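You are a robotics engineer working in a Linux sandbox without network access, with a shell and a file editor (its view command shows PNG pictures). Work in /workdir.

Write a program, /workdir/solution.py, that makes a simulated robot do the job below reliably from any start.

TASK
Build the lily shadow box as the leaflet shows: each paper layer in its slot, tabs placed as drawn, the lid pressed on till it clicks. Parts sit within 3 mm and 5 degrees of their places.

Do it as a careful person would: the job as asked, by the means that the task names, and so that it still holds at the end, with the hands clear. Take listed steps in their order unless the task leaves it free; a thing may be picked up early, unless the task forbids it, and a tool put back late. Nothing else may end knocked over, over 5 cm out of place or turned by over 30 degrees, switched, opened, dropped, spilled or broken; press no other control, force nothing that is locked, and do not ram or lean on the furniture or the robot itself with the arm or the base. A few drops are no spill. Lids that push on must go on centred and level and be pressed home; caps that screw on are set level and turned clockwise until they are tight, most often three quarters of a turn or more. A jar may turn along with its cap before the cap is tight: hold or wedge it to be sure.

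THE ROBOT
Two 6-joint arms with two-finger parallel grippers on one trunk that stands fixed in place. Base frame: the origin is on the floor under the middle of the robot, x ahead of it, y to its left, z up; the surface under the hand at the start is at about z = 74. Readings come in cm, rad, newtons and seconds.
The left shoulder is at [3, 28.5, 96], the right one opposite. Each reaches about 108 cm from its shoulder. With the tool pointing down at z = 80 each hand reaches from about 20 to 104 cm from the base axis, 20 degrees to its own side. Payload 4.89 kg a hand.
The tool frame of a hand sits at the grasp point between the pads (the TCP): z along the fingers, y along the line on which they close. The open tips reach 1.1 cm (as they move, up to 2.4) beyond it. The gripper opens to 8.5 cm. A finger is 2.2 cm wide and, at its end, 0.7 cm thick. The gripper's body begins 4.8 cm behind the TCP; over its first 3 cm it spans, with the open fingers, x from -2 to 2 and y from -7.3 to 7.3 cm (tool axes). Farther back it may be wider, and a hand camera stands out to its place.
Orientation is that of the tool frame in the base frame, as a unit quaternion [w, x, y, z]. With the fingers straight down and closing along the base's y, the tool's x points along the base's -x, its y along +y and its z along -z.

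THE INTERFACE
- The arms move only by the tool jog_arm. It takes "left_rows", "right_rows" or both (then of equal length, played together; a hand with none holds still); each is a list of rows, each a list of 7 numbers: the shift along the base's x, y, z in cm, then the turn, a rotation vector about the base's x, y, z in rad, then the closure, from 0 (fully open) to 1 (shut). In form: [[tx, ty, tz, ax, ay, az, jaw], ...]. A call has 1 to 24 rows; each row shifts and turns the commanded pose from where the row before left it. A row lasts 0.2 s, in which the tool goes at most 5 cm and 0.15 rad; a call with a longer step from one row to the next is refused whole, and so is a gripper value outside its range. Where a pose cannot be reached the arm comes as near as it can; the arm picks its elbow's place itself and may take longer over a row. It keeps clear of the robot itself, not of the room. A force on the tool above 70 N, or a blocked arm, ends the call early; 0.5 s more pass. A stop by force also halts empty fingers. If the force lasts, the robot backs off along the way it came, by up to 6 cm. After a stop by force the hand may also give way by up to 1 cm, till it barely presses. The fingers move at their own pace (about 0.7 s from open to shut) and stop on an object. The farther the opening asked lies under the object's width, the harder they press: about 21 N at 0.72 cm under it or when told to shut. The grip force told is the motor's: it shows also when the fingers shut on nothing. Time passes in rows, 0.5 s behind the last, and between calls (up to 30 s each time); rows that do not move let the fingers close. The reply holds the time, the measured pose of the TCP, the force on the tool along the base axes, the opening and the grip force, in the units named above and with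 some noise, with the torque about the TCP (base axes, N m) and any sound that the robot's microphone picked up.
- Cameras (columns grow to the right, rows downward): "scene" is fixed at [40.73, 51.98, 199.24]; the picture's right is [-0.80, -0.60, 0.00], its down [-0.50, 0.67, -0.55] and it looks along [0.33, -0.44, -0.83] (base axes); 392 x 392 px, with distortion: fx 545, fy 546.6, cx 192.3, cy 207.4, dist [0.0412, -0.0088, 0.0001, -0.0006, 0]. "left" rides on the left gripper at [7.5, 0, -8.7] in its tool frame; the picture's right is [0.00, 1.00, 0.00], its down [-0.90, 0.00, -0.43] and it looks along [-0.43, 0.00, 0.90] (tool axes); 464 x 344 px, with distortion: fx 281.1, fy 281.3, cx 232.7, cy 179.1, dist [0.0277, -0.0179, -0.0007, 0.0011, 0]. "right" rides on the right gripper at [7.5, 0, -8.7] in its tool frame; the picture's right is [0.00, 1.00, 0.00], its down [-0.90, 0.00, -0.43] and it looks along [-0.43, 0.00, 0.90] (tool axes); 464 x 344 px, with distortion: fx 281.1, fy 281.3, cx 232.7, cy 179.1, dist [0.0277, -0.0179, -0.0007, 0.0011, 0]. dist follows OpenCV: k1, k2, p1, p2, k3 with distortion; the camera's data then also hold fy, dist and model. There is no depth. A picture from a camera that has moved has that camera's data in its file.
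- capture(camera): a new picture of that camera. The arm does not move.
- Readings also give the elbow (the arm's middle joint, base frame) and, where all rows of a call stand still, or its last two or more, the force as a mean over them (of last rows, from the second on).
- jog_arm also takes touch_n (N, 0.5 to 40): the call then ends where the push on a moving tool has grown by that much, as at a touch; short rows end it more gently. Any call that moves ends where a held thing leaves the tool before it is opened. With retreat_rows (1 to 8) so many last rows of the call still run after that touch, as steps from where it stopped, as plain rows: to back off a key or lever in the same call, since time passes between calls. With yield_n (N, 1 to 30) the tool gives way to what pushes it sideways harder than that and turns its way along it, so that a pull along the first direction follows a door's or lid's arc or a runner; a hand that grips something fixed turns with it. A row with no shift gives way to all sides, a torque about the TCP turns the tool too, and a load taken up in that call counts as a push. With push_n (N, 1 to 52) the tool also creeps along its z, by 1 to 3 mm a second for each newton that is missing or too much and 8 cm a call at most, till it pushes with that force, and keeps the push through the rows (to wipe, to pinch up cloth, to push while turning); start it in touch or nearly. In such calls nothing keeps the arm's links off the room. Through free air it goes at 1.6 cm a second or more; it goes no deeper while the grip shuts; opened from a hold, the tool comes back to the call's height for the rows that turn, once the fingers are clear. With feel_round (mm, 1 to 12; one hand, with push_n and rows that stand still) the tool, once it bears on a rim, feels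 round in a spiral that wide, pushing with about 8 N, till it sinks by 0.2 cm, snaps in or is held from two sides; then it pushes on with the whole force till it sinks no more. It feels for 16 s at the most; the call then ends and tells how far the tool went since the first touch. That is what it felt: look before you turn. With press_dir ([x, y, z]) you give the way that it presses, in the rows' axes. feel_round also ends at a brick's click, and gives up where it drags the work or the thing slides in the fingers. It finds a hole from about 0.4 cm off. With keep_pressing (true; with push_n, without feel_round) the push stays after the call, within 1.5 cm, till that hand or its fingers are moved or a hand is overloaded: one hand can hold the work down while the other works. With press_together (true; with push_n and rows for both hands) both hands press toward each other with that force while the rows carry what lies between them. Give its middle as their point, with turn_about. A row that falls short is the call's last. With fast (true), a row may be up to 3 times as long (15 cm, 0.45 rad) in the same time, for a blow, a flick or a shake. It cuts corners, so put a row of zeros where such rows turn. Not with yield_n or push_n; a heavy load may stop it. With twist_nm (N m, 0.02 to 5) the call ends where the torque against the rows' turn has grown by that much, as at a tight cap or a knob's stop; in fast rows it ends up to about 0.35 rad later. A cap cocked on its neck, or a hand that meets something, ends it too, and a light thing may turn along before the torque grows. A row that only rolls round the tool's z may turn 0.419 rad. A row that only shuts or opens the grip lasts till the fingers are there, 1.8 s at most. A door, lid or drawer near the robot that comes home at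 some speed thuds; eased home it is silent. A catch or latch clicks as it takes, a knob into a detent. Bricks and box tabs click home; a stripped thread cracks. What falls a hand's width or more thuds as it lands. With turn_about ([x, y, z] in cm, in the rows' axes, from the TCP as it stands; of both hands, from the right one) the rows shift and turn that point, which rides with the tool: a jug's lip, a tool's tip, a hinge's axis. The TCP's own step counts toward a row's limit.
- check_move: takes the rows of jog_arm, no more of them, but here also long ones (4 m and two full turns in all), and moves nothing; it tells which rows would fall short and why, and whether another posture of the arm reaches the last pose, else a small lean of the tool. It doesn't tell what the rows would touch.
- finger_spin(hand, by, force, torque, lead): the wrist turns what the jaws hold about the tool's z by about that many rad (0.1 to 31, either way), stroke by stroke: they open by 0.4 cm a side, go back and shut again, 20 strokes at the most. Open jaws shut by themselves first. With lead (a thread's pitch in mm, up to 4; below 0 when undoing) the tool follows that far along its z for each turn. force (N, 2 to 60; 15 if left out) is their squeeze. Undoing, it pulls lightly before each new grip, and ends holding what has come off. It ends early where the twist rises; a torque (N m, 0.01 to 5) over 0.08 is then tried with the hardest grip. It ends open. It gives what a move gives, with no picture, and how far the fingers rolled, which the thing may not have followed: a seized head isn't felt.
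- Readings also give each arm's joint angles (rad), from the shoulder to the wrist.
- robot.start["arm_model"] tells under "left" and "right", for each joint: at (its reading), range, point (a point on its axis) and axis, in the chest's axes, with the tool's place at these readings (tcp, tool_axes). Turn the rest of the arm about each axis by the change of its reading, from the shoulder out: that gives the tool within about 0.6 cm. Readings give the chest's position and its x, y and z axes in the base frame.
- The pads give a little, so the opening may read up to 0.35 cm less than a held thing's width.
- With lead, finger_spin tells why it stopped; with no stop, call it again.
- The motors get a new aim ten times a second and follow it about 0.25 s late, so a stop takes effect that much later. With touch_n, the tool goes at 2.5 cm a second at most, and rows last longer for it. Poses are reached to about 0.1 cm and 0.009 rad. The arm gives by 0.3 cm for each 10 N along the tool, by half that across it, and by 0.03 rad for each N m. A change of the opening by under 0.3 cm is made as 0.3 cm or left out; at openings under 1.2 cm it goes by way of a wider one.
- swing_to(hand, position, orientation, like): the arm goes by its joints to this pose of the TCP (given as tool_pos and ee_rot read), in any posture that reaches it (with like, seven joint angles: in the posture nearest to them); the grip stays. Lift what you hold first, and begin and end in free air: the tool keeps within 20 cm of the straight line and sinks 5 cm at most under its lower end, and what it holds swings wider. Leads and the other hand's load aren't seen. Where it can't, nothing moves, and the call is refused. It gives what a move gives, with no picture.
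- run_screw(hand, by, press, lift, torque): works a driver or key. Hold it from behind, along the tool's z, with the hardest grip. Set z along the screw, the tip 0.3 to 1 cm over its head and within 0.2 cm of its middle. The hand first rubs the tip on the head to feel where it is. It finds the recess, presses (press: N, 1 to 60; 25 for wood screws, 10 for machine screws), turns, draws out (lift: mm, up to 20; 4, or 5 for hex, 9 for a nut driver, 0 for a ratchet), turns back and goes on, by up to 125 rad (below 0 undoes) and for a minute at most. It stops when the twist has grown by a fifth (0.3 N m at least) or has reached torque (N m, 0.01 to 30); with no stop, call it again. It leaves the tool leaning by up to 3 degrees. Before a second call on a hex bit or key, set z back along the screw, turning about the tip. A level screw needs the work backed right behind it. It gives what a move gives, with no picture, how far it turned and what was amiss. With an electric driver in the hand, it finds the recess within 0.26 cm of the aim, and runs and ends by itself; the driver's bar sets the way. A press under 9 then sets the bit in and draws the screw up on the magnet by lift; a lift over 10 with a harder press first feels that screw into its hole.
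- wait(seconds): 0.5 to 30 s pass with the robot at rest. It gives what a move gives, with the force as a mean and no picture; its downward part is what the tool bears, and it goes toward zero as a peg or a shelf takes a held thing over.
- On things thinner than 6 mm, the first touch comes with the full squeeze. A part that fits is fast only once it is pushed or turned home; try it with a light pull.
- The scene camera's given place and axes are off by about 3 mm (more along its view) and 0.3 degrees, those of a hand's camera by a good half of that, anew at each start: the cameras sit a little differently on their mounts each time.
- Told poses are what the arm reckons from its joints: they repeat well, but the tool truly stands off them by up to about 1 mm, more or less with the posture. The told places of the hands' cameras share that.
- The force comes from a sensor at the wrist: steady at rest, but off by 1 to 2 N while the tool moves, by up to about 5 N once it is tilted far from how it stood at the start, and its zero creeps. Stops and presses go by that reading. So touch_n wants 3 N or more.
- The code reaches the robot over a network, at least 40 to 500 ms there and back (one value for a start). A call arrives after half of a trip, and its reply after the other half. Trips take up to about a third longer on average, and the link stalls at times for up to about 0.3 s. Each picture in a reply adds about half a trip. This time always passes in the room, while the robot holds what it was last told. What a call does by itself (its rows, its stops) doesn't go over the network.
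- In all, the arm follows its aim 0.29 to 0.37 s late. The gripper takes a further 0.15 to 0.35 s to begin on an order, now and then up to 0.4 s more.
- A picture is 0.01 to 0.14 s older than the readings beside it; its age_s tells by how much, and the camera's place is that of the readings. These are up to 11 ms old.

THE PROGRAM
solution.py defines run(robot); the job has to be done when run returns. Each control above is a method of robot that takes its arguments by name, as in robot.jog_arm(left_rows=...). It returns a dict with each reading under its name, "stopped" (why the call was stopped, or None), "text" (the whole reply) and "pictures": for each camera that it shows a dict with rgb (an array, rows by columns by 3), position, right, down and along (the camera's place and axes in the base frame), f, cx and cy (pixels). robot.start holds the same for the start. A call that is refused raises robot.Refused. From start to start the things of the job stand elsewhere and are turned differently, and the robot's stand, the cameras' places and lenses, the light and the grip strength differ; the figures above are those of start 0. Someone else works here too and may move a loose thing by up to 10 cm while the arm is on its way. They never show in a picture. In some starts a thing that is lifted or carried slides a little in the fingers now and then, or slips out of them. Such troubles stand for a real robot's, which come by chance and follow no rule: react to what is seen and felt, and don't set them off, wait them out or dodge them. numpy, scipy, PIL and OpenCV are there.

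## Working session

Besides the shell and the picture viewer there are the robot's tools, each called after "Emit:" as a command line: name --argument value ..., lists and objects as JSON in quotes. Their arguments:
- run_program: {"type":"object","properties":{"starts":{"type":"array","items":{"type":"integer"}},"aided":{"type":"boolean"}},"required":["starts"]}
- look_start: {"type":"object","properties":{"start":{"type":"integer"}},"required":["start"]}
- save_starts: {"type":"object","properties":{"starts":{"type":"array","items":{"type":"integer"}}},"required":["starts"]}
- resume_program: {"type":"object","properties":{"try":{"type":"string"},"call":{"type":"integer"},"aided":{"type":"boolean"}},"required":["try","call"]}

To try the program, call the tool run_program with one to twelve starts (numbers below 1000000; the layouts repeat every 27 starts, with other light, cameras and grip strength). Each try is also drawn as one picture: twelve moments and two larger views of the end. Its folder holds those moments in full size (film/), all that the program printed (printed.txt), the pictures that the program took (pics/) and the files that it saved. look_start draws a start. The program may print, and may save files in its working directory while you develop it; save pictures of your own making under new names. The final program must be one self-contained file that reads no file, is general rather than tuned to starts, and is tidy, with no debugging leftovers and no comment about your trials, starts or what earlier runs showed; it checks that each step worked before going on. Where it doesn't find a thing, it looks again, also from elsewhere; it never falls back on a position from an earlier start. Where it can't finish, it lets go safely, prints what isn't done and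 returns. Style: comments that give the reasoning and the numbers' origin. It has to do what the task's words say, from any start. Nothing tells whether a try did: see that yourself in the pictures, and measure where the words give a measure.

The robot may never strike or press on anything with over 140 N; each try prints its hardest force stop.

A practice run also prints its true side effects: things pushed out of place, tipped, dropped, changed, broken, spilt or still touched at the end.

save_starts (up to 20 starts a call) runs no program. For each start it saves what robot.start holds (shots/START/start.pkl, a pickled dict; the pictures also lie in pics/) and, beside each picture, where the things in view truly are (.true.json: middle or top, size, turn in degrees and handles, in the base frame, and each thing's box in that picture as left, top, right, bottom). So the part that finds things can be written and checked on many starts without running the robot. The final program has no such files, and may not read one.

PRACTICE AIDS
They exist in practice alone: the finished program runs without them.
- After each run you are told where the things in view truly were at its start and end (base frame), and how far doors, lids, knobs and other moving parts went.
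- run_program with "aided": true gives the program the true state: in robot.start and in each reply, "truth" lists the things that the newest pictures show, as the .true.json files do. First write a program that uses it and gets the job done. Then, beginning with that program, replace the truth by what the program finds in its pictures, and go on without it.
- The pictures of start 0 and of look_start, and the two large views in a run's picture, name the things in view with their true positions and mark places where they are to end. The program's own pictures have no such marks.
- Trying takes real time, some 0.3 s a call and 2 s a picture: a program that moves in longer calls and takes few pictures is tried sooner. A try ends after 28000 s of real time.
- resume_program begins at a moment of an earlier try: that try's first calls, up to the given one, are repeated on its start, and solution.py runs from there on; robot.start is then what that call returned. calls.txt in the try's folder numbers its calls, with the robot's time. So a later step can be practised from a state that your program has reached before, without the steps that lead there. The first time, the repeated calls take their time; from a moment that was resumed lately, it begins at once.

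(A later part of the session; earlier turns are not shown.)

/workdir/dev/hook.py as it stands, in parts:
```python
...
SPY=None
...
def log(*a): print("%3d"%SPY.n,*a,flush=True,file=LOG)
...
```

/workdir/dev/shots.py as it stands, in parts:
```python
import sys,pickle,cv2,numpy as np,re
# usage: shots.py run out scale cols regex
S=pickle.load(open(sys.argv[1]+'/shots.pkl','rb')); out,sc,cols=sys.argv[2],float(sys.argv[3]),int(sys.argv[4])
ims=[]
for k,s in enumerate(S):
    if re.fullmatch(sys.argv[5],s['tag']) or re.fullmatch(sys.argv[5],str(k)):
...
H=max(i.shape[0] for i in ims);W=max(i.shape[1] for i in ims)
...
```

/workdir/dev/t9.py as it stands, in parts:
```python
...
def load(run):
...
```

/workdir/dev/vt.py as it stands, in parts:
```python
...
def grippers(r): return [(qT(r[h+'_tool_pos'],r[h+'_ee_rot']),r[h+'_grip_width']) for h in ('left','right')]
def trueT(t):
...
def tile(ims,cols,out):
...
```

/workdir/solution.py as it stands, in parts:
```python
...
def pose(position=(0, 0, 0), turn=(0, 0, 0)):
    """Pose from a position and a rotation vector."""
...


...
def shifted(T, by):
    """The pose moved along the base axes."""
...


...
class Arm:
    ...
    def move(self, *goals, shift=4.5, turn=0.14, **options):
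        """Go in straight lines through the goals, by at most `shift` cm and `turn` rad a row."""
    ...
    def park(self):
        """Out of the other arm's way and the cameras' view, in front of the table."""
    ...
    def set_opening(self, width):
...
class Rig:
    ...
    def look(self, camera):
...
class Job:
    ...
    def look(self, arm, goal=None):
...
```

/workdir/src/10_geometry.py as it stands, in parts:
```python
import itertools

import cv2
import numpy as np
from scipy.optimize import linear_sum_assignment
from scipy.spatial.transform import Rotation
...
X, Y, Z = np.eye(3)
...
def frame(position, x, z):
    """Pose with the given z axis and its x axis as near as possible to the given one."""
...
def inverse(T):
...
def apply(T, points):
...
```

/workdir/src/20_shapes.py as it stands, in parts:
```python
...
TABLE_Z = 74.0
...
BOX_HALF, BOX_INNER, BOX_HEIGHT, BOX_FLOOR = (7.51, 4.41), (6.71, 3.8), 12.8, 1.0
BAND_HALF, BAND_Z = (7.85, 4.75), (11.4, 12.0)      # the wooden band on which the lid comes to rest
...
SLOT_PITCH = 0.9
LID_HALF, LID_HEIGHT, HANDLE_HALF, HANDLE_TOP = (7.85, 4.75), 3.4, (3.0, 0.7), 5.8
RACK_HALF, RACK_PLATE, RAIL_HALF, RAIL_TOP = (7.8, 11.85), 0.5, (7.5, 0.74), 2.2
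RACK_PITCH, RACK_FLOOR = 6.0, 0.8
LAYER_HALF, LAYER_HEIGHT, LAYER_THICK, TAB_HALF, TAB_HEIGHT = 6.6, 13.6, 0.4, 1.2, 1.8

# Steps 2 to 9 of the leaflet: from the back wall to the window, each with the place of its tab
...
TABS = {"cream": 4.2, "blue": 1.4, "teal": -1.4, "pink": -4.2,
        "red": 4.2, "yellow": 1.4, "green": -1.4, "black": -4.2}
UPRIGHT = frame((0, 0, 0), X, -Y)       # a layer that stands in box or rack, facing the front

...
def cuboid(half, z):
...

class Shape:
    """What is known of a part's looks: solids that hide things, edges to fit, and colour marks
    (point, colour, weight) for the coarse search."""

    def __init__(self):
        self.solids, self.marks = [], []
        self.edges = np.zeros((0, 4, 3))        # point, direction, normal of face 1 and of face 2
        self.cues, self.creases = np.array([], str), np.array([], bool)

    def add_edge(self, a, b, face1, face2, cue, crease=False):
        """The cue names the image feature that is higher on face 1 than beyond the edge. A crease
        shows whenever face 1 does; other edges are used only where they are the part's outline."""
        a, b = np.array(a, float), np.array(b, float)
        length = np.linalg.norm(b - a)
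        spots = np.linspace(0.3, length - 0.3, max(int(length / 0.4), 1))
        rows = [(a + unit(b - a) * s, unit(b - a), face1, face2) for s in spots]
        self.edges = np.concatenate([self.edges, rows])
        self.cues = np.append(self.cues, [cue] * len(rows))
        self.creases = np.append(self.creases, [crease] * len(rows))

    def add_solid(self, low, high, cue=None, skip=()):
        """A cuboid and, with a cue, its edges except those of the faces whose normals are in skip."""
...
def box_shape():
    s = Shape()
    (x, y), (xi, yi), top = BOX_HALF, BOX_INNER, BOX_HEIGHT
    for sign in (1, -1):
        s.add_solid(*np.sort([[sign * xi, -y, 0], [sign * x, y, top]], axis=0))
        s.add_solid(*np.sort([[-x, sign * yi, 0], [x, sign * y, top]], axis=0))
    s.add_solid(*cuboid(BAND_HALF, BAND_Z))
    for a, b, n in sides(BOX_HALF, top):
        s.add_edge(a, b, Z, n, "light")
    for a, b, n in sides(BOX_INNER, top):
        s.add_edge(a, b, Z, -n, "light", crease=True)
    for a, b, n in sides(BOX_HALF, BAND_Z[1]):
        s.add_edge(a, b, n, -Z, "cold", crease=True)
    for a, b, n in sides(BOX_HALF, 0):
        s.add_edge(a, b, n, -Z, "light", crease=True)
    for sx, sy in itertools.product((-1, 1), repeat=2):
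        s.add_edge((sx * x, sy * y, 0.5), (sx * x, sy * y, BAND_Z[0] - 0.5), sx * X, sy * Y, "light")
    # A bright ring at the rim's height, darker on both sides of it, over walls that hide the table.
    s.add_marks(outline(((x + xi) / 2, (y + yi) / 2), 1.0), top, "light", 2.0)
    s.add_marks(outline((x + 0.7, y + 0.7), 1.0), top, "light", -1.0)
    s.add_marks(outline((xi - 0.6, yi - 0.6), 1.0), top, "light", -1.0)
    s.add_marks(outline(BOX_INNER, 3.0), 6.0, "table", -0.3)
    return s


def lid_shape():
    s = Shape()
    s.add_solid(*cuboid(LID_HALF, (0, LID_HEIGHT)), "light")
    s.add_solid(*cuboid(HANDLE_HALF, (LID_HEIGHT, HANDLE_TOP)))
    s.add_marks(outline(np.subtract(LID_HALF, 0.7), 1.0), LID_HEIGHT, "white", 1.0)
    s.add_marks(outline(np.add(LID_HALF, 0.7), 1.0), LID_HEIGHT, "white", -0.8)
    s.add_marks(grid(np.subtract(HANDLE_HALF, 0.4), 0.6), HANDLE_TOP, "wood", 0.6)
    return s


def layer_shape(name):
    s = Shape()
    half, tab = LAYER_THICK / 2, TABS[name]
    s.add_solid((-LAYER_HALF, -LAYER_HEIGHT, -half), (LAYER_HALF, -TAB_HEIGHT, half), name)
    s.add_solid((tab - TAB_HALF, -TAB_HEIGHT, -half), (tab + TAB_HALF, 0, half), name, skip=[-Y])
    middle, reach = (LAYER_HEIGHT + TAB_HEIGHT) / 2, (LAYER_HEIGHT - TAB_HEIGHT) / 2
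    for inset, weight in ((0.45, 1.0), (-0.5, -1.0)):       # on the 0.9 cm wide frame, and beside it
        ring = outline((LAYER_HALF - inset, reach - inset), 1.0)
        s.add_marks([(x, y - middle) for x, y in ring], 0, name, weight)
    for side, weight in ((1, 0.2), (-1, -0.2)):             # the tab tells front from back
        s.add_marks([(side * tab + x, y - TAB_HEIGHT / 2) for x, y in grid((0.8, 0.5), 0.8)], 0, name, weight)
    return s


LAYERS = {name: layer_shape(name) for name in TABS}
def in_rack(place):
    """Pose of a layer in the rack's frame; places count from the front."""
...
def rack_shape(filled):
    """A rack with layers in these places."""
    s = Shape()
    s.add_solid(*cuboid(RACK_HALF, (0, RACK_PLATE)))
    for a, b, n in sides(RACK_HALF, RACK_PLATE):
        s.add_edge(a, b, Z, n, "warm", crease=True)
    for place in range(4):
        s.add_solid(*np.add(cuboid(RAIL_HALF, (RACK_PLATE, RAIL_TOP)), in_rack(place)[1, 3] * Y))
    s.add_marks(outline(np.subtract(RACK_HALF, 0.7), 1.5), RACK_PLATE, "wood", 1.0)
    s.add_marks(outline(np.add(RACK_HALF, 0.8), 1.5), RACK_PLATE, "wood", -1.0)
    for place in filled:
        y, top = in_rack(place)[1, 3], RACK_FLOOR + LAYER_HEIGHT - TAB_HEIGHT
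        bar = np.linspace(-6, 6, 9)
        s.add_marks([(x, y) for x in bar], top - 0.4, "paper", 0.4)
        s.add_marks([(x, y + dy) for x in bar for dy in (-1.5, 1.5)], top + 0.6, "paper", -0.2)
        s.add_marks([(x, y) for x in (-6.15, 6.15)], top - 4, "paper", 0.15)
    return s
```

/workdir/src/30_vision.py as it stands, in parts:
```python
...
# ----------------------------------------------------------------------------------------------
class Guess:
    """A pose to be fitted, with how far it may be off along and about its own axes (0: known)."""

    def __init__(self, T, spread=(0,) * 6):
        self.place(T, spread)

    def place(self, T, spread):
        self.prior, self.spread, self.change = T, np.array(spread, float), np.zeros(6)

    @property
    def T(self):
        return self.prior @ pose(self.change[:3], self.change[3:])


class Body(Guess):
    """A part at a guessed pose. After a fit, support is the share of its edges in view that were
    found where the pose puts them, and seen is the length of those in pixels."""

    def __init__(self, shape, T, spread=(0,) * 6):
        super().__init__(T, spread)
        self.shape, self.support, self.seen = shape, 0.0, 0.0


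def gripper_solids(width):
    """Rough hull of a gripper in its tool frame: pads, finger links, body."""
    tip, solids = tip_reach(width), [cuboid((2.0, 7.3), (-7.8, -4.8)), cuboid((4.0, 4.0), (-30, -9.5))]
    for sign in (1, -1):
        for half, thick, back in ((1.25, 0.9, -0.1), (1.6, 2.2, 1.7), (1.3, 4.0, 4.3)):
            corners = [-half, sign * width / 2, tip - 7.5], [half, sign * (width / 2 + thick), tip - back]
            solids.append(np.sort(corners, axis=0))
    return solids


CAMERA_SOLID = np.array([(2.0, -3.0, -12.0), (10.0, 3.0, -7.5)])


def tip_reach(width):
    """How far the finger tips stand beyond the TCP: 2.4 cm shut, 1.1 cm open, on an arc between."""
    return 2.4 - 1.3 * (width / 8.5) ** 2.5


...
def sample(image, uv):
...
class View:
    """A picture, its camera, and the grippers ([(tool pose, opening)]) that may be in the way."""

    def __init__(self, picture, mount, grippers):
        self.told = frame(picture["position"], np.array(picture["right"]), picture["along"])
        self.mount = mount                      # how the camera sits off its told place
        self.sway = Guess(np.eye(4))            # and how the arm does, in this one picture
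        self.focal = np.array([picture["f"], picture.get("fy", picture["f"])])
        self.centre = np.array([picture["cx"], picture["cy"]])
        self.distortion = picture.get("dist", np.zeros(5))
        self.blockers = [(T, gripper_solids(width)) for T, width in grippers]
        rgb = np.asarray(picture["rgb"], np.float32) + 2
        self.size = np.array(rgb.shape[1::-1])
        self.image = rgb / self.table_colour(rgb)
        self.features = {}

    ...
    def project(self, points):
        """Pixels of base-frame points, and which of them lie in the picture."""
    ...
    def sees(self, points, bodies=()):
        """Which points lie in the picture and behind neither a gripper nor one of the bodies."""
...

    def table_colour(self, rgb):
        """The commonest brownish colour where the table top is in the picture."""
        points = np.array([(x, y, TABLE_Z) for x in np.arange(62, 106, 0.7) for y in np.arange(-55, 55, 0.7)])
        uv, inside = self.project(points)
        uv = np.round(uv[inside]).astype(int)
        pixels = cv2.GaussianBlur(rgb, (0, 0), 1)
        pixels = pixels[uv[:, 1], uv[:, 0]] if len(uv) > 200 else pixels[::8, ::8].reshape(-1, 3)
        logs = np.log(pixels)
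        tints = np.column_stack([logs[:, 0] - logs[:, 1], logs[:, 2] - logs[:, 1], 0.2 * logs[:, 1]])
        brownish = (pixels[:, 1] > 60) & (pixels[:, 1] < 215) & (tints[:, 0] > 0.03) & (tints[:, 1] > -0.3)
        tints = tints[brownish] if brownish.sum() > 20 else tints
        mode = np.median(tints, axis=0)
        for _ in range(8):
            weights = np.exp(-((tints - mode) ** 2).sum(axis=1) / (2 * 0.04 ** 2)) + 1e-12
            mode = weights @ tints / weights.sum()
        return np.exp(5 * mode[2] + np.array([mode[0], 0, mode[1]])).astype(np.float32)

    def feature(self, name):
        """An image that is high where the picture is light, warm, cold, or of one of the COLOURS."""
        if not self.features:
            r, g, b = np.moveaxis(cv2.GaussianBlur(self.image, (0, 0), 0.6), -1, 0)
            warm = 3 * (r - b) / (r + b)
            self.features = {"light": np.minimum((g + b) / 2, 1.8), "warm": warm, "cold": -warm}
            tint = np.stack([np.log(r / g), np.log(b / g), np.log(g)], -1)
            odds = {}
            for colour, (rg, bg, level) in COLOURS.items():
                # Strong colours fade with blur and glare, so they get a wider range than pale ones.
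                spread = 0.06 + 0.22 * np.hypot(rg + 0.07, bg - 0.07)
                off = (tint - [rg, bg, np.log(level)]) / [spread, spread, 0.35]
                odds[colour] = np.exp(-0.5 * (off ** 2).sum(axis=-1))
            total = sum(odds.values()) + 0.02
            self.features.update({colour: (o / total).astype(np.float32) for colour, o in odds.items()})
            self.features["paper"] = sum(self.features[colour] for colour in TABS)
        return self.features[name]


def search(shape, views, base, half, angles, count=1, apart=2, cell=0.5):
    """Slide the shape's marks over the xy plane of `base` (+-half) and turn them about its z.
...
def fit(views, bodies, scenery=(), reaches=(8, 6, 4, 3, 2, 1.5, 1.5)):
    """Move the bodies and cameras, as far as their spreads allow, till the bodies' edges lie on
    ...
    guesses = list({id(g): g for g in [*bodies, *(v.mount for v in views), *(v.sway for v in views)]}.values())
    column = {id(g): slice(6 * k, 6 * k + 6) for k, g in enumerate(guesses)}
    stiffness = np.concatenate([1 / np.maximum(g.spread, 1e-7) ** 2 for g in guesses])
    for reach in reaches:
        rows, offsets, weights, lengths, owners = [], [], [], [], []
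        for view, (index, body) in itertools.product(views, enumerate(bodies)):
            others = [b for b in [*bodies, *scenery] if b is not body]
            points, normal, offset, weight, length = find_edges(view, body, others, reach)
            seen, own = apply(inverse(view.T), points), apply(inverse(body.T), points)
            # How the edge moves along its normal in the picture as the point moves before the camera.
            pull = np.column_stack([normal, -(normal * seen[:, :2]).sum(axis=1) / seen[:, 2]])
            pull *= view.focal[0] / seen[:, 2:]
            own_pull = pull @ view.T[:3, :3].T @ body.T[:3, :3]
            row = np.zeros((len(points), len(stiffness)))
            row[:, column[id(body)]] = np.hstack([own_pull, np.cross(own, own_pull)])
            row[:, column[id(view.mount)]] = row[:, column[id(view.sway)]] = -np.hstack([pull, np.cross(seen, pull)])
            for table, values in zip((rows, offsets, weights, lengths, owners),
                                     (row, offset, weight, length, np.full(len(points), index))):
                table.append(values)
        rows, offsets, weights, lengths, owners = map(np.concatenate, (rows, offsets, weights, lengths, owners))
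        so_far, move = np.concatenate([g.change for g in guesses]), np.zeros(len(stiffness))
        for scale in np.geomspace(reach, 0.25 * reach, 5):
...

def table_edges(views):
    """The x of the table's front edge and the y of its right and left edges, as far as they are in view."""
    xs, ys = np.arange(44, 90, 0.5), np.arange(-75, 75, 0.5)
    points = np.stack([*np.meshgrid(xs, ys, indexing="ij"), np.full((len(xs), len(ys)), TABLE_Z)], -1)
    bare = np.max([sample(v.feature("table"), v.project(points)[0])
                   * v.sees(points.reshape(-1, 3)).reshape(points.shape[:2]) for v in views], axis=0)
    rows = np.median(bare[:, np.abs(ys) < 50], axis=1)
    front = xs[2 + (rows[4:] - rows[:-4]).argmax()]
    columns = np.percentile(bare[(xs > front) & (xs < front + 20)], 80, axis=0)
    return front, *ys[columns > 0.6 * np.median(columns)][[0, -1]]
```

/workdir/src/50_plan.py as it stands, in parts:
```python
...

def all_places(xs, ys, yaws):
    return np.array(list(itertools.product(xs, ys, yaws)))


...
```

Emit:
resume_program --try "013_start19" --call 85 --aided true

```text
start 19: the program ran to its end; ended at 254 s after 25 calls; force stops 0; side effects: none; picture: runs/015_start19/film.png
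truly, at the start (base frame, cm): shadow box middle [81.9, -1.2, 80.4], turned -93.0 degrees; black paper layer middle [82.9, -22.1, 81.6], turned -94.0 degrees; green paper layer middle [91.1, 22.8, 81.6], turned -85.0 degrees; yellow paper layer middle [94.9, -23.0, 81.6], turned -94.0 degrees; red paper layer middle [79.6, 21.8, 81.6], turned -85.0 degrees; pink paper layer middle [88.9, -22.6, 81.6], turned -94.0 degrees; teal paper layer middle [97.1, 23.3, 81.6], turned -85.0 degrees; blue paper layer middle [85.5, 22.3, 81.6], turned -85.0 degrees; cream paper layer middle [76.9, -21.7, 81.6], turned -94.0 degrees; shadow box lid middle [67.1, 1.9, 76.9], turned -112.0 degrees; slotted rack middle [88.3, 22.5, 75.1], turned -85.0 degrees
truly, at the end (base frame, cm): shadow box middle [71.2, 0.0, 80.4], turned -90.0 degrees; black paper layer middle [80.9, -24.1, 81.6], turned -97.0 degrees; green paper layer middle [91.1, 22.8, 81.6], turned -85.0 degrees; yellow paper layer middle [92.0, -25.4, 81.6], turned -97.0 degrees; red paper layer middle [79.6, 21.8, 81.6], turned -85.0 degrees; pink paper layer middle [86.0, -24.7, 81.6], turned -97.0 degrees; teal paper layer middle [97.1, 23.3, 81.6], turned -85.0 degrees; blue paper layer middle [85.5, 22.3, 81.6], turned -85.0 degrees; cream paper layer middle [75.6, -16.7, 76.3], turned -109.0 degrees; shadow box lid middle [60.6, 20.2, 76.9], turned -90.0 degrees
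cream {'name': 'cream paper layer', 'centre': [74.3, -16.8, 76.3], 'size': [13.2, 0.4, 13.6], 'yaw': -108.0, 'tilt': 88, 'foot_top_z': [75.7, 76.8]}
0.35771268606185913 0.8811284299714407 [[ -0.31   0.95  -0.02  80.8 ]
 [ -0.95  -0.31   0.03 -18.77]
 [  0.02   0.03   1.    76.93]
 [  0.     0.     0.     1.  ]]
touch (0, -5, 0) tip z 78.30999999999999 layer z 76.7841860294594 [-1.8  1.6  1.3]
touch (4.2, -3.9, 0) tip z 78.55 layer z 76.89388631146477 [-1.6  0.8  0.7]
touch (0, -7.7, 0) tip z 76.08 layer z 76.703023474296 [-0.4  0.4  1.7]
```

```bash
cd /workdir; cat runs/014_start7/log.txt | cut -c1-200; python3 dev/shots.py runs/014_start7 view/a.png 1.2 2 '[4-9]'
```

```text
 18    [stopped: stopped in row 11 (right hand): the force on the tool changed by as much as was asked; the commanded]
 21    [stopped: stopped in row 12 (right hand): the force on the tool changed by as much as was asked; the commanded]
 24    [stopped: stopped in row 10 (right hand): the force on the tool changed by as much as was asked; the commanded]
 32    [stopped: stopped in row 12 (right hand): the force on the tool changed by as much as was asked; the commanded]
 38    [stopped: stopped in row 10 (right hand): the held thing left the tool; the commanded pose is now the measured]
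```

View /workdir/view/a.png

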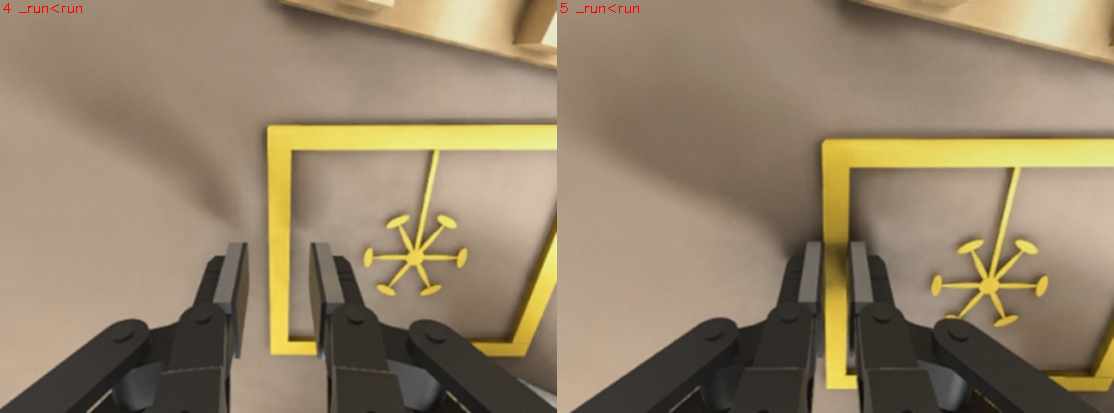

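```bash
cd /workdir; tail -8 runs/014_start7/calls.txt; cat > dev/exp2.py <<'E'
def _run(robot):
    job=Job(robot); rig=job.rig
    arm=job.arms['right']; arm.closure=1.0; name='yellow'
    def say(w): job.look(arm); print(w,arm.T[:3,3],'width',arm.width,arm.force,[(t['centre'],t['yaw'],t['tilt']) for t in SPY.truth if name in t['name']])
    G=arm.T
    arm.move(shifted(arm.T,(1,-1,3)),shift=1); say('up3')
    arm.move(shifted(arm.T,18*Z),shift=2); say('up21')
    T0=arm.T
    for ax in (0.9*X,-0.9*X,-0.9*Y):
        T=pose(turn=ax)@T0; T[:3,3]=T0[:3,3]+6*Z; arm.move(T); say('tilt')
    arm.move(T0); say('back'); arm.move(shifted(G,(1,-1,.5))); say('down'); arm.set_opening(3); arm.park()
E
cat src/[1-9]*.py dev/hook.py dev/exp2.py > solution.py
```

```text
266 572.8 s capture
267 575.9 s jog_arm
268 577.1 s jog_arm
269 578.5 s jog_arm
270 579.7 s jog_arm
271 579.9 s capture
272 583.1 s jog_arm
273 585.6 s jog_arm
```

Emit:
resume_program --try "014_start7" --call 270 --aided true

```text
start 7: the program ran to its end; ended at 610 s after 18 calls; force stops 0; side effects: none; picture: runs/016_start7/film.png
truly, at the start (base frame, cm): shadow box middle [88.2, -5.6, 80.4], turned 113.0 degrees; black paper layer middle [80.5, -28.0, 81.6], turned -73.0 degrees; green paper layer middle [89.6, 26.6, 81.6], turned -116.0 degrees; yellow paper layer middle [92.0, -24.5, 81.6], turned -73.0 degrees; red paper layer middle [79.3, 31.7, 81.6], turned -116.0 degrees; pink paper layer middle [86.2, -26.2, 81.6], turned -73.0 degrees; teal paper layer middle [95.0, 24.0, 81.6], turned -116.0 degrees; blue paper layer middle [84.6, 29.1, 81.6], turned -116.0 degrees; cream paper layer middle [74.8, -29.8, 81.6], turned -73.0 degrees; shadow box lid middle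 [69.8, 1.0, 76.9], turned -147.0 degrees
truly, at the end (base frame, cm): shadow box middle [71.2, 0.0, 80.4], turned 90.0 degrees; black paper layer middle [80.6, -28.0, 81.6], turned -73.0 degrees; green paper layer middle [85.4, 28.7, 81.6], turned -116.0 degrees; yellow paper layer middle [82.2, -11.2, 74.2], turned -151.0 degrees; red paper layer middle [71.6, -0.1, 81.8], turned 90.0 degrees; pink paper layer middle [70.8, 0.1, 81.8], turned 90.0 degrees; teal paper layer middle [69.9, 0.1, 81.8], turned 90.0 degrees; blue paper layer middle [69.0, 0.0, 81.8], turned 90.0 degrees; cream paper layer middle [68.0, 0.1, 81.8], turned 90.0 degrees; shadow box lid middle [59.0, 0.2, 76.9], turned -90.0 degrees
up3 [88.47 -9.98 79.48] width 0.88 [ 0.2  0.8 -0.2] [([82.1, -11.3, 77.2], -151.0, 90)]
up21 [88.47 -9.97 97.49] width 0.88 [0.4 0.3 0. ] [([82.2, -11.3, 95.2], -151.0, 90)]
tilt [ 88.53 -10.   103.52] width 0.88 [-2.4 -1.6 -0.8] [([82.2, -9.0, 101.1], -161.0, 47)]
tilt [ 88.38 -10.   103.41] width 0.88 [-1.7 -0.2  0.7] [([81.9, -10.3, 101.4], -152.0, 62)]
tilt [ 88.5   -9.96 103.55] width 0.88 [ 1.7 -3.1 -0.6] [([86.4, -11.3, 97.1], -139.0, 112)]
back [ 88.41 -10.03  97.45] width 0.88 [ 0.1  0.7 -0.2] [([82.1, -11.3, 95.2], -151.0, 90)]
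down [88.54 -9.94 77.11] width 0.88 [ 0.3 -0.2  0.8] [([82.2, -11.2, 74.5], -151.0, 92)]
```

```bash
cd /workdir; cat > dev/t19.py <<'E'
exec(open('dev/vt.py').read())
ims=[]
xs,ys=np.arange(-7.5,7.5,.05),np.arange(.5,-14.5,-.05)
P=np.stack([*np.meshgrid(xs,ys),np.zeros((len(ys),len(xs)))],-1)
acc={n:[] for n in TABS}
for run in ['013_start1','013_start4','013_start23','013_start17']:
    S=pickle.load(open('runs/'+run+'/shots.pkl','rb'))
    done=set()
    for k,s in enumerate(S):
        if not s['tag'].startswith('sight_layer'): continue
        if s['read'][s['cam']+'_grip_width']<5: continue
        t=[t for t in s['truth'] if 'layer' in t['name'] and t['centre'][2]>94]
        if not t or t[0]['name'] in done: continue
        t=t[0]; done.add(t['name']); name=t['name'].split()[0]
        v=View(s,Guess(np.eye(4)),grippers(s['read']))
        c=[]
        for f in (0,np.pi):
            L=Body(LAYERS[name],trueT(t)@pose(turn=f*Y),(.4,.4,.1,.01,.01,.05)); fit([v],[L]); 
            h='left' if s['cam']=='right' else 'right'
            c.append((np.linalg.norm(apply(L.T,(TABS[name],0,0))-s['read'][h+'_tool_pos']),L))
        L=min(c,key=lambda a:a[0])[1]
        W=apply(L.T,P); acc[name].append((sample(v.image,v.project(W)[0]),v.sees(W.reshape(-1,3)).reshape(W.shape[:2])))
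for n,a in acc.items():
    im=sum(i*o[...,None] for i,o in a)/np.maximum(sum(o for i,o in a),1)[...,None]
    im=np.clip(im*np.array([160,140,120]),0,255).astype(np.uint8)[...,::-1].copy()
    for x in range(-7,8): 
        for y in range(0,-15,-1): cv2.circle(im,(int((x+7.5)*20),int((.5-y)*20)),1,(0,0,0) if x%5 or y%5 else (255,255,255),-1)
    ims.append(im)
tile(ims,4,'view/a.png')
E
python3 dev/t19.py && echo ok
```

```text
ok
```

View /workdir/view/a.png

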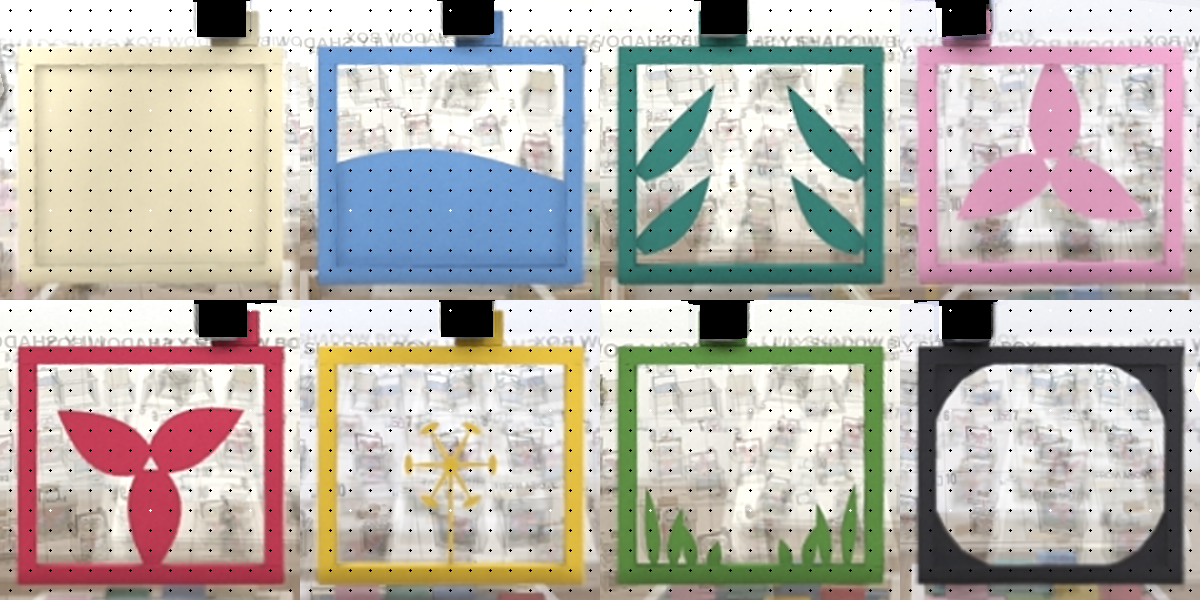

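```bash
cd /workdir; python3 - <<'E'
import pickle,numpy as np
s=pickle.load(open('shots/0/start.pkl','rb'))
for j in s['arm_model']['left']['joints'] if 'joints' in s['arm_model']['left'] else s['arm_model']['left'].items(): print(j)
print({k:v for k,v in s['arm_model']['left'].items() if k!='joints'})
E
grep -h "heard" runs/013_start{1,4,23}/log.txt | sort | uniq -c | sort -rn | head; tail -12 runs/013_start1/log.txt | cut -c1-170
```

```text
('at', [0.21886, 0.05376, 0.0, 1.61932, 1.67168, 1.57062, 0.21869])
('range', [[-2.96706, 2.96706], [-1.65806, 1.95477], [0.0, 0.0], [0.03491, 2.86234], [-1.15192, 4.76475], [-2.96706, 2.96706], [-3.05433, 3.05433]])
('point', [[6.0, 42.0, 0.0], [3.0, 28.53, 0.0], [3.0, 28.53, 0.0], [8.08, 40.82, 42.44], [46.14, 32.36, 38.44], [43.38, 19.96, 38.44], [53.13, 17.79, 28.43]])
('axis', [[0.0, 0.0, -1.0], [0.2171, 0.9761, 0.0], [0.0, 0.0, 0.0], [0.2171, 0.9761, 0.0], [-0.2171, -0.9761, 0.0], [0.9761, -0.2171, -0.0012], [0.0012, 0.0, 1.0]])
('slides', [False, False, False, False, False, False, False])
('tcp', [53.12, 17.79, 14.23])
('tool_axes', [[-1.0, 0.0001, 0.0012], [0.0001, 1.0, 0.0], [-0.0012, 0.0, -1.0]])
{'at': [0.21886, 0.05376, 0.0, 1.61932, 1.67168, 1.57062, 0.21869], 'range': [[-2.96706, 2.96706], [-1.65806, 1.95477], [0.0, 0.0], [0.03491, 2.86234], [-1.15192, 4.76475], [-2.96706, 2.96706], [-3.05433, 3.05433]], 'point': [[6.0, 42.0, 0.0], [3.0, 28.53, 0.0], [3.0, 28.53, 0.0], [8.08, 40.82, 42.44], [46.14, 32.36, 38.44], [43.38, 19.96, 38.44], [53.13, 17.79, 28.43]], 'axis': [[0.0, 0.0, -1.0], [0.2171, 0.9761, 0.0], [0.0, 0.0, 0.0], [0.2171, 0.9761, 0.0], [-0.2171, -0.9761, 0.0], [0.9761, -0.2171, -0.0012], [0.0012, 0.0, 1.0]], 'slides': [False, False, False, False, False, False, False], 'tcp': [53.12, 17.79, 14.23], 'tool_axes':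 [[-1.0, 0.0001, 0.0012], [0.0001, 1.0, 0.0], [-0.0012, 0.0, -1.0]]}
      1 320    [heard: snap]
      1 314    [heard: snap]
      1 310    [heard: snap]
289   sight black box 0.96 layer 0.83 [ 0.03 -0.    0.  ] [ 0.02 -0.03 -0.   -0.02  0.   -0.  ] off [-0.03 10.31  0.22]
291     down [0.01 0.05 0.03] [-0.7 -0.7  5. ]
301   find shadow box lid [68.49 52.14 -0.  ] moved 0.06 sup 1.00 seen 470 err [-0.01  0.04 -0.08]
310       TRUTH shadow box lid [68.5, 52.1, 76.9] -> [71.6, 0.2, 92.4] 90.0 1
311   lid 0.989713322644575 0.9504709002569856 [-0.05 -0.04  0.07  0.    0.    0.  ] (array([-0.09, -0.02,  3.55]), array([ 0.01, -0.01,  0.01]))
313       TRUTH shadow box lid [71.6, 0.2, 92.4] -> [71.7, 0.1, 90.1] 90.0 0
314   lid 1.0 0.9867803291090198 [-0.01  0.02  0.01 -0.    0.    0.  ] (array([ 0.04, -0.02,  1.3 ]), array([ 0.  ,  0.  , -0.01]))
317   lid 1.0 0.9820333396321729 [-0.  0.  0.  0.  0. -0.] (array([ 0.04, -0.03,  1.28]), array([0., 0., 0.]))
319    [stopped: stopped in row 7 (left hand): the force on the tool changed by as much as was asked; the commanded p]
319   lid touch (array([-0.03, -0.04,  0.23]), array([0., 0., 0.])) [-1.7  0.1  1. ]
320    [heard: snap]
320   lid pressed (array([-0.09, -0.06, -0.36]), array([-0., -0.,  0.])) [-8.8  1.4 24.4]
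```

```bash
cd /workdir; mkdir -p old; cp -r src old/src_013; python3 - <<'E'
import re
p='src/20_shapes.py'; s=open(p).read()

s=s.replace('''LID_HALF, LID_HEIGHT, HANDLE_HALF, HANDLE_TOP = (7.85, 4.75), 3.4, (3.0, 0.7), 5.8
''','''LID_HALF, LID_HEIGHT, LID_WALL, HANDLE_HALF, HANDLE_TOP = (7.85, 4.75), 3.4, 0.3, (3.0, 0.7), 5.8
''')
s=s.replace('''RACK_PITCH, RACK_FLOOR = 6.0, 0.8
LAYER_HALF, LAYER_HEIGHT, LAYER_THICK, TAB_HALF, TAB_HEIGHT = 6.6, 13.6, 0.4, 1.2, 1.8
''','''RACK_PITCH, RACK_FLOOR, RAIL_WALL = 6.0, 0.8, 0.4
LAYER_HALF, LAYER_HEIGHT, LAYER_THICK, BAR, TAB_HALF, TAB_HEIGHT = 6.6, 13.6, 0.4, 0.9, 1.2, 1.8
''')
s=s.replace('''UPRIGHT = frame(''','''# Rectangles (x from, x to, y from, y to), mirrored in x, that cover the thin picture in each frame.
PICTURES = {"cream": [(0, 5.7, -12.7, -2.7)],
            "blue": [(0, 5.7, -12.7, -7.0)],
            "teal": [(1.8, 5.7, -12.2, -6.0), (1.8, 3.4, -6.0, -3.8)],
            "pink": [(0, 1.6, -7.5, -2.7), (0, 4.7, -10.5, -7.5)],
            "red": [(0, 4.7, -8.3, -5.0), (0, 1.6, -12.7, -8.3)],
            "yellow": [(0, 2.3, -10.0, -5.5), (0, 0.2, -12.7, -10.0)],
            "green": [(1.4, 5.4, -12.7, -8.8)],
            "black": [(2.8, 5.7, -5.4, -2.7), (2.8, 5.7, -12.7, -10.0)]}
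UPRIGHT = frame(''')

s=s.replace('''class Shape:
    """What is known of a part's looks: solids that hide things, edges to fit, and colour marks
    (point, colour, weight) for the coarse search."""

    def __init__(self):
        self.solids, self.marks = [], []
''','''def walls(half, thick, z):
    """Four cuboids, inside a rectangle round the origin."""
    return [np.sort([[*corner, z[0]], [*(corner - 2 * t * half - n * thick), z[1]]], axis=0)
            for n, t in ((X[:2], Y[:2]), (-X[:2], Y[:2]), (Y[:2], X[:2]), (-Y[:2], X[:2]))
            for corner in [(n + t) * half]]


def skin(solids, spacing):
    """Points on the faces of cuboids."""
    points = []
    for low, high in solids:
        block = np.stack(np.meshgrid(*(np.linspace(a, b, int((b - a) / spacing) + 2) for a, b in zip(low, high))), -1)
        points.append(block[((block == low) | (block == high)).any(axis=-1)])
    return np.concatenate(points)


class Shape:
    """What is known of a part: the cuboids that it is made of (pieces), fewer that do for hiding
    things (solids), edges to fit, and colour marks (point, colour, weight) for the coarse search."""

    def __init__(self):
        self.pieces, self.solids, self.marks = [], [], []
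''')
s=s.replace('''    def add_edge(self''','''    @functools.cached_property
    def points(self):
        return skin(self.pieces, 0.5)

    @functools.cached_property
    def middle(self):
        return (self.points.min(axis=0) + self.points.max(axis=0)) / 2

    def add_edge(self''')
s=s.replace('''    for sign in (1, -1):
        s.add_solid(*np.sort([[sign * xi, -y, 0], [sign * x, y, top]], axis=0))
        s.add_solid(*np.sort([[-x, sign * yi, 0], [x, sign * y, top]], axis=0))
    s.add_solid(*cuboid(BAND_HALF, BAND_Z))
''','''    sides_of_box = walls(BOX_HALF, np.subtract(BOX_HALF, BOX_INNER), (0, top))
    s.pieces = sides_of_box + walls(BAND_HALF, 0.3, BAND_Z)
    s.solids = sides_of_box + [cuboid(BAND_HALF, BAND_Z)]
''')
s=s.replace('''    s.add_solid(*cuboid(HANDLE_HALF, (LID_HEIGHT, HANDLE_TOP)))
''','''    s.add_solid(*cuboid(HANDLE_HALF, (LID_HEIGHT, HANDLE_TOP)))
    s.pieces = walls(LID_HALF, LID_WALL, (0, LID_HEIGHT)) + [cuboid(LID_HALF, (LID_HEIGHT - 0.4, LID_HEIGHT)), s.solids[1]]
''')
s=s.replace('''    for inset, weight in ((0.45, 1.0), (-0.5, -1.0)):       # on the 0.9 cm wide frame, and beside it
''','''    s.pieces = [bar - middle * Y for bar in walls((LAYER_HALF, reach), BAR, (-half, half))] + [s.solids[1]]
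    s.pieces += [np.sort([[sign * x0, y0, -0.05], [sign * x1, y1, 0.05]], axis=0)
                 for x0, x1, y0, y1 in PICTURES[name] for sign in (1, -1)]
    for inset, weight in ((BAR / 2, 1.0), (-0.5, -1.0)):    # on the frame, and beside it
''')
s=s.replace('''    s.add_solid(*cuboid(RACK_HALF, (0, RACK_PLATE)))
''','''    s.add_solid(*cuboid(RACK_HALF, (0, RACK_PLATE)))
    s.pieces = s.solids[:1]
''')
s=s.replace('''        s.add_solid(*np.add(cuboid(RAIL_HALF, (RACK_PLATE, RAIL_TOP)), in_rack(place)[1, 3] * Y))
''','''        along = in_rack(place)[1, 3] * Y
        s.add_solid(*np.add(cuboid(RAIL_HALF, (RACK_PLATE, RAIL_TOP)), along))
        s.pieces += [wall + along for wall in walls(RAIL_HALF, RAIL_WALL, (RACK_PLATE, RAIL_TOP))]
''')
open(p,'w').write(s)
p='src/10_geometry.py'; s=open(p).read()
s=s.replace('import itertools\n','import functools\nimport itertools\nfrom collections import namedtuple\n').replace('from scipy.optimize','from scipy.ndimage import gaussian_filter\nfrom scipy.optimize')
open(p,'w').write(s)

p='src/30_vision.py'; s=open(p).read()
a=s.index('class Guess:'); b=s.index('def tip_reach')
s=s[:a]+'''class Guess:
    """A pose to be fitted, with how far it may be off (0: not at all) along and about the axes
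    of a pivot, which is the pose itself unless another is given."""

    def __init__(self, T, spread=(0,) * 6, pivot=None):
        self.place(T, spread, pivot)

    def place(self, T, spread=(0,) * 6, pivot=None):
        self.prior = T if pivot is None else pivot
        self.offset, self.spread, self.change = inverse(self.prior) @ T, np.array(spread, float), np.zeros(6)

    @property
    def pivot(self):
        return self.prior @ pose(self.change[:3], self.change[3:])

    @property
    def T(self):
        return self.pivot @ self.offset


class Body(Guess):
    """A part at a guessed pose. After a fit, support is the share of its edges in view that were
    found where the pose puts them, and seen is the length of those in pixels."""

    def __init__(self, shape, T, spread=(0,) * 6, pivot=None):
        super().__init__(T, spread, pivot)
        self.shape, self.support, self.seen = shape, 0.0, 0.0

    @property
    def points(self):
        return apply(self.T, self.shape.points)

    @property
    def middle(self):
        return apply(self.T, self.shape.middle)


class Camera:
    """How a camera sits off its told place, and the colour in which it last showed the table."""

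    def __init__(self):
        self.mount, self.table_tint = Guess(np.eye(4)), None


def gripper_solids(width):
    """Hull of a gripper in its tool frame: the two pads, finger links, body, wrist, camera."""
    tip, solids = tip_reach(width), []
    for half, thick, back in ((1.1, 0.7, 0), (1.5, 2.0, 1.8), (1.3, 4.0, 4.3)):
        for sign in (1, -1):
            corners = [-half, sign * width / 2, tip - 7.5], [half, sign * (width / 2 + thick), tip - back]
            solids.append(np.sort(corners, axis=0))
    return np.array(solids + [cuboid((2.0, 3.1 + width / 2), (-7.8, -4.8)), cuboid((4.0, 4.0), (-30, -9.5)),
                              ((2.0, -3.0, -12.0), (10.0, 3.0, -7.5))])


'''+s[b:]
s=s.replace('''    def __init__(self, picture, mount, grippers):''','''    def __init__(self, picture, camera, grippers):''')
s=s.replace('''        self.mount = mount                      # how the camera sits off its told place
        self.sway = Guess(np.eye(4))            # and how the arm does, in this one picture
''','''        self.mount = camera.mount
        self.sway = Guess(np.eye(4), SWAY)
''')
s=s.replace('''        self.blockers = [(T, gripper_solids(width)) for T, width in grippers]
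''','''        self.blockers = [(T, gripper_solids(width)[:-1] + [[-0.2], [0.2]]) for T, width in grippers]
''')
s=s.replace('''        self.image = rgb / self.table_colour(rgb)
''','''        red, blue, green = camera.table_tint = self.table_tint(rgb, camera.table_tint)
        self.image = rgb / np.exp(5 * green + np.array([red, 0, blue], np.float32)).astype(np.float32)
''')
a=s.index('    def table_colour'); b=s.index('    def feature')
s=s[:a]+'''    def table_tint(self, rgb, last):
        """The commonest colour where the table top is in the picture, as log(red / green),
        log(blue / green) and a fifth of log(green). A camera keeps its colour cast, so after its
        first picture, which shows mostly bare table, only colours near the last one count."""
        points = all_of(np.arange(64, 100, 0.7), np.arange(-55, 55, 0.7), [TABLE_Z])
        uv, inside = self.project(points)
        uv = np.round(uv[inside]).astype(int)
        pixels = cv2.GaussianBlur(rgb, (0, 0), 1)
        logs = np.log(pixels[uv[:, 1], uv[:, 0]] if len(uv) > 200 else pixels[::8, ::8].reshape(-1, 3))
        tints = np.column_stack([logs[:, 0] - logs[:, 1], logs[:, 2] - logs[:, 1], 0.2 * logs[:, 1]])
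        if last is not None:
            tints = tints[(np.abs(tints - last) < (0.06, 0.06, 0.12)).all(axis=1)]
            if len(tints) < 30:
                return last
        tries = tints[::len(tints) // 100 + 1]
        for _ in range(4):
            weights = np.exp(-((tints - tries[:, None]) ** 2).sum(axis=2) / (2 * 0.03 ** 2))
            tries = weights @ tints / weights.sum(axis=1, keepdims=True)
        return tries[weights.sum(axis=1).argmax()]

'''+s[b:]
s=s.replace('''apply(inverse(view.T), points), apply(inverse(body.T), points)''','''apply(inverse(view.T), points), apply(inverse(body.pivot), points)''')
s=s.replace('''@ body.T[:3, :3]
            row = np''','''@ body.pivot[:3, :3]
            row = np''')
a=s.index('def table_edges')
s=s[:a]+'''def table_edges(views):
    """The x of the table's front edge and the y of its right and left edges: the lines along which
    the colour changes most steadily. An edge that doesn't show counts as at the end of the view."""

    def edge(across, along, axes):
        points = all_of(across, along, [TABLE_Z])[:, axes].reshape(len(across), len(along), 3)
        change, seen = np.zeros((2, len(across) - 4))
        for view in views:
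            colours = sample(view.image, view.project(points)[0])
            ok = view.sees(points.reshape(-1, 3)).reshape(points.shape[:2])
            ok = ok[4:] & ok[:-4]
            change += (np.minimum(np.linalg.norm(colours[4:] - colours[:-4], axis=-1), 0.2) * ok).sum(axis=1)
            seen += ok.sum(axis=1)
        change = change / np.maximum(seen, 15)
        best = np.argmax(change > 0.9 * change.max()) if change.max() > 0.12 else np.flatnonzero(seen >= 15)[-1]
        return across[best + 2]

    # Each is looked for from the table outward.
    front = edge(np.arange(72, 48, -0.5), np.arange(-50, 50, 1.0), [0, 1, 2])
    return front, *(edge(sign * np.arange(52, 75, 0.5), front + np.arange(2, 25, 0.5), [1, 0, 2]) for sign in (-1, 1))
'''
s=s.replace('''class Guess:
    """A pose to be''','''# How far things may be off a guess, along and about x, y and z:
ON_TABLE = (0.6, 0.6, 0.05, 0, 0, 0.05)             # a thing that stands on the table,
ANYHOW = (0.6, 0.6, 0.6, 0.1, 0.1, 0.1)             # one that has fallen,
IN_RACK = (0.25, 0.05, 0.4, 0.03, 0.02, 0)          # a layer that leans in its rail,
IN_HAND = (0.5, 0.08, 0.3, 0.01, 0.08, 0.01)        # a thing between the pads (tool axes),
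MOUNT = (0.2, 0.2, 0.4, 0.004, 0.004, 0.004)        # a camera on its mount,
SWAY = (0.07, 0.07, 0.07, 0.0007, 0.0007, 0.0007)   # and the arm under it, in one picture.
FOUND = 0.55        # a part that is where the fit puts it has a support of 0.7 or more


class Guess:
    """A pose to be''')
open(p,'w').write(s)
p='src/10_geometry.py'; s=open(p).read()
s=s.rstrip('\n')+'''


def all_of(*axes):
    """All combinations of the axes' values, one a row."""
    return np.stack(np.meshgrid(*axes, indexing="ij"), -1).reshape(-1, len(axes)).astype(float)


'''
open(p,'w').write(s)
E
sed -i 's/all_places(/all_of(/g' src/50_plan.py
cat > dev/t16.py <<'E'
exec(open('dev/vt.py').read())
ims=[]
for run in sorted(glob.glob('runs/013*')+glob.glob('runs/010*')):
    S=[s for s in pickle.load(open(run+'/shots.pkl','rb')) if s['cam']!='scene'][:4]
    cams={'left':Camera(),'right':Camera()}; V=[];tt=[]
    for s in S: V.append(View(s,cams[s['cam']],grippers(s['read']))); tt.append(cams[s['cam']].table_tint)
    print(run[5:],np.array(table_edges(V)),*[np.round(t,2) for t in tt])
E
python3 dev/t16.py
```

```text
010_start27 [ 58.5 -66.   59. ] [ 0.1  -0.13  1.  ] [ 0.1  -0.14  0.97] [ 0.13 -0.17  1.01] [ 0.15 -0.18  0.97]
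010_start28 [ 58.5 -67.   66. ] [ 0.13 -0.14  0.98] [ 0.13 -0.15  0.96] [ 0.13 -0.17  0.96] [ 0.14 -0.18  0.95]
010_start29 [ 59.  -62.5  65.5] [ 0.13 -0.16  0.98] [ 0.13 -0.16  0.98] [ 0.14 -0.14  1.01] [ 0.15 -0.15  0.96]
010_start30 [ 58.5 -66.   65.5] [ 0.14 -0.16  1.02] [ 0.16 -0.18  0.97] [ 0.11 -0.15  1.02] [ 0.11 -0.16  0.98]
010_start31 [ 58.5 -66.   66. ] [ 0.1  -0.1   1.02] [ 0.11 -0.11  0.97] [ 0.13 -0.15  1.02] [ 0.15 -0.16  0.98]
010_start32 [ 58.5 -66.   63. ] [ 0.12 -0.17  1.02] [ 0.13 -0.18  0.97] [ 0.12 -0.17  1.01] [ 0.13 -0.18  0.97]
010_start33 [ 59.  -66.5  58.5] [ 0.13 -0.17  1.03] [ 0.13 -0.18  1.01] [ 0.16 -0.2   0.98] [ 0.17 -0.2   0.95]
010_start34 [ 58.5 -66.5  65. ] [ 0.14 -0.15  1.  ] [ 0.15 -0.16  0.99] [ 0.17 -0.17  1.03] [ 0.18 -0.19  0.96]
010_start35 [ 58.5 -64.5  65. ] [ 0.2  -0.23  0.99] [ 0.21 -0.24  0.94] [ 0.14 -0.16  1.04] [ 0.14 -0.18  0.99]
010_start36 [ 58.5 -62.5  65. ] [ 0.09 -0.11  0.99] [ 0.1  -0.12  0.95] [ 0.04 -0.09  1.02] [ 0.04 -0.11  0.98]
010_start37 [ 58.5 -65.5  64.5] [ 0.14 -0.14  1.02] [ 0.14 -0.15  0.99] [ 0.13 -0.13  0.95] [ 0.14 -0.14  0.92]
010_start38 [ 58.5 -66.5  65. ] [ 0.14 -0.16  1.02] [ 0.15 -0.18  0.97] [ 0.12 -0.14  1.02] [ 0.13 -0.16  0.94]
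013_start0 [ 59.  -66.   64.5] [ 0.15 -0.17  1.01] [ 0.15 -0.17  0.99] [ 0.12 -0.16  0.99] [ 0.13 -0.17  0.96]
013_start1 [ 58.5 -66.   65. ] [ 0.15 -0.15  0.98] [ 0.16 -0.15  0.96] [ 0.14 -0.14  1.  ] [ 0.15 -0.15  0.97]
013_start11 [ 58.5 -66.   65. ] [ 0.1  -0.12  1.03] [ 0.11 -0.13  0.99] [ 0.13 -0.15  1.02] [ 0.14 -0.16  1.  ]
013_start17 [ 63.5 -62.5  66.5] [ 0.16 -0.16  0.99] [ 0.16 -0.17  0.98] [ 0.12 -0.16  1.04] [ 0.13 -0.17  0.98]
013_start19 [ 59.  -66.5  65.5] [ 0.12 -0.16  1.02] [ 0.13 -0.17  1.  ] [ 0.16 -0.18  1.03] [ 0.18 -0.2   0.98]
013_start2 [ 58.5 -62.   65. ] [ 0.13 -0.13  1.02] [ 0.13 -0.13  1.01] [ 0.19 -0.17  1.02] [ 0.21 -0.19  0.95]
013_start23 [ 63.5 -67.5  61. ] [ 0.   -0.08  1.04] [ 0.01 -0.09  0.98] [ 0.09 -0.12  0.99] [ 0.1  -0.13  0.97]
013_start25 [ 63.5 -63.   66.5] [ 0.09 -0.15  1.  ] [ 0.08 -0.14  1.02] [ 0.14 -0.16  1.03] [ 0.14 -0.17  1.01]
013_start3 [ 58.5 -65.5  65.5] [ 0.18 -0.2   1.06] [ 0.18 -0.21  1.02] [ 0.13 -0.18  1.03] [ 0.13 -0.19  0.99]
013_start4 [ 58.5 -66.5  65. ] [ 0.18 -0.18  1.03] [ 0.19 -0.19  0.98] [ 0.12 -0.14  0.99] [ 0.13 -0.15  0.97]
013_start7 [ 58.5 -65.5  66. ] [ 0.12 -0.15  1.  ] [ 0.13 -0.16  0.99] [ 0.12 -0.15  1.03] [ 0.13 -0.16  0.98]
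013_start9 [ 58.5 -62.   65. ] [ 0.13 -0.16  1.05] [ 0.13 -0.17  1.01] [ 0.21 -0.2   1.03] [ 0.21 -0.22  1.  ]
```

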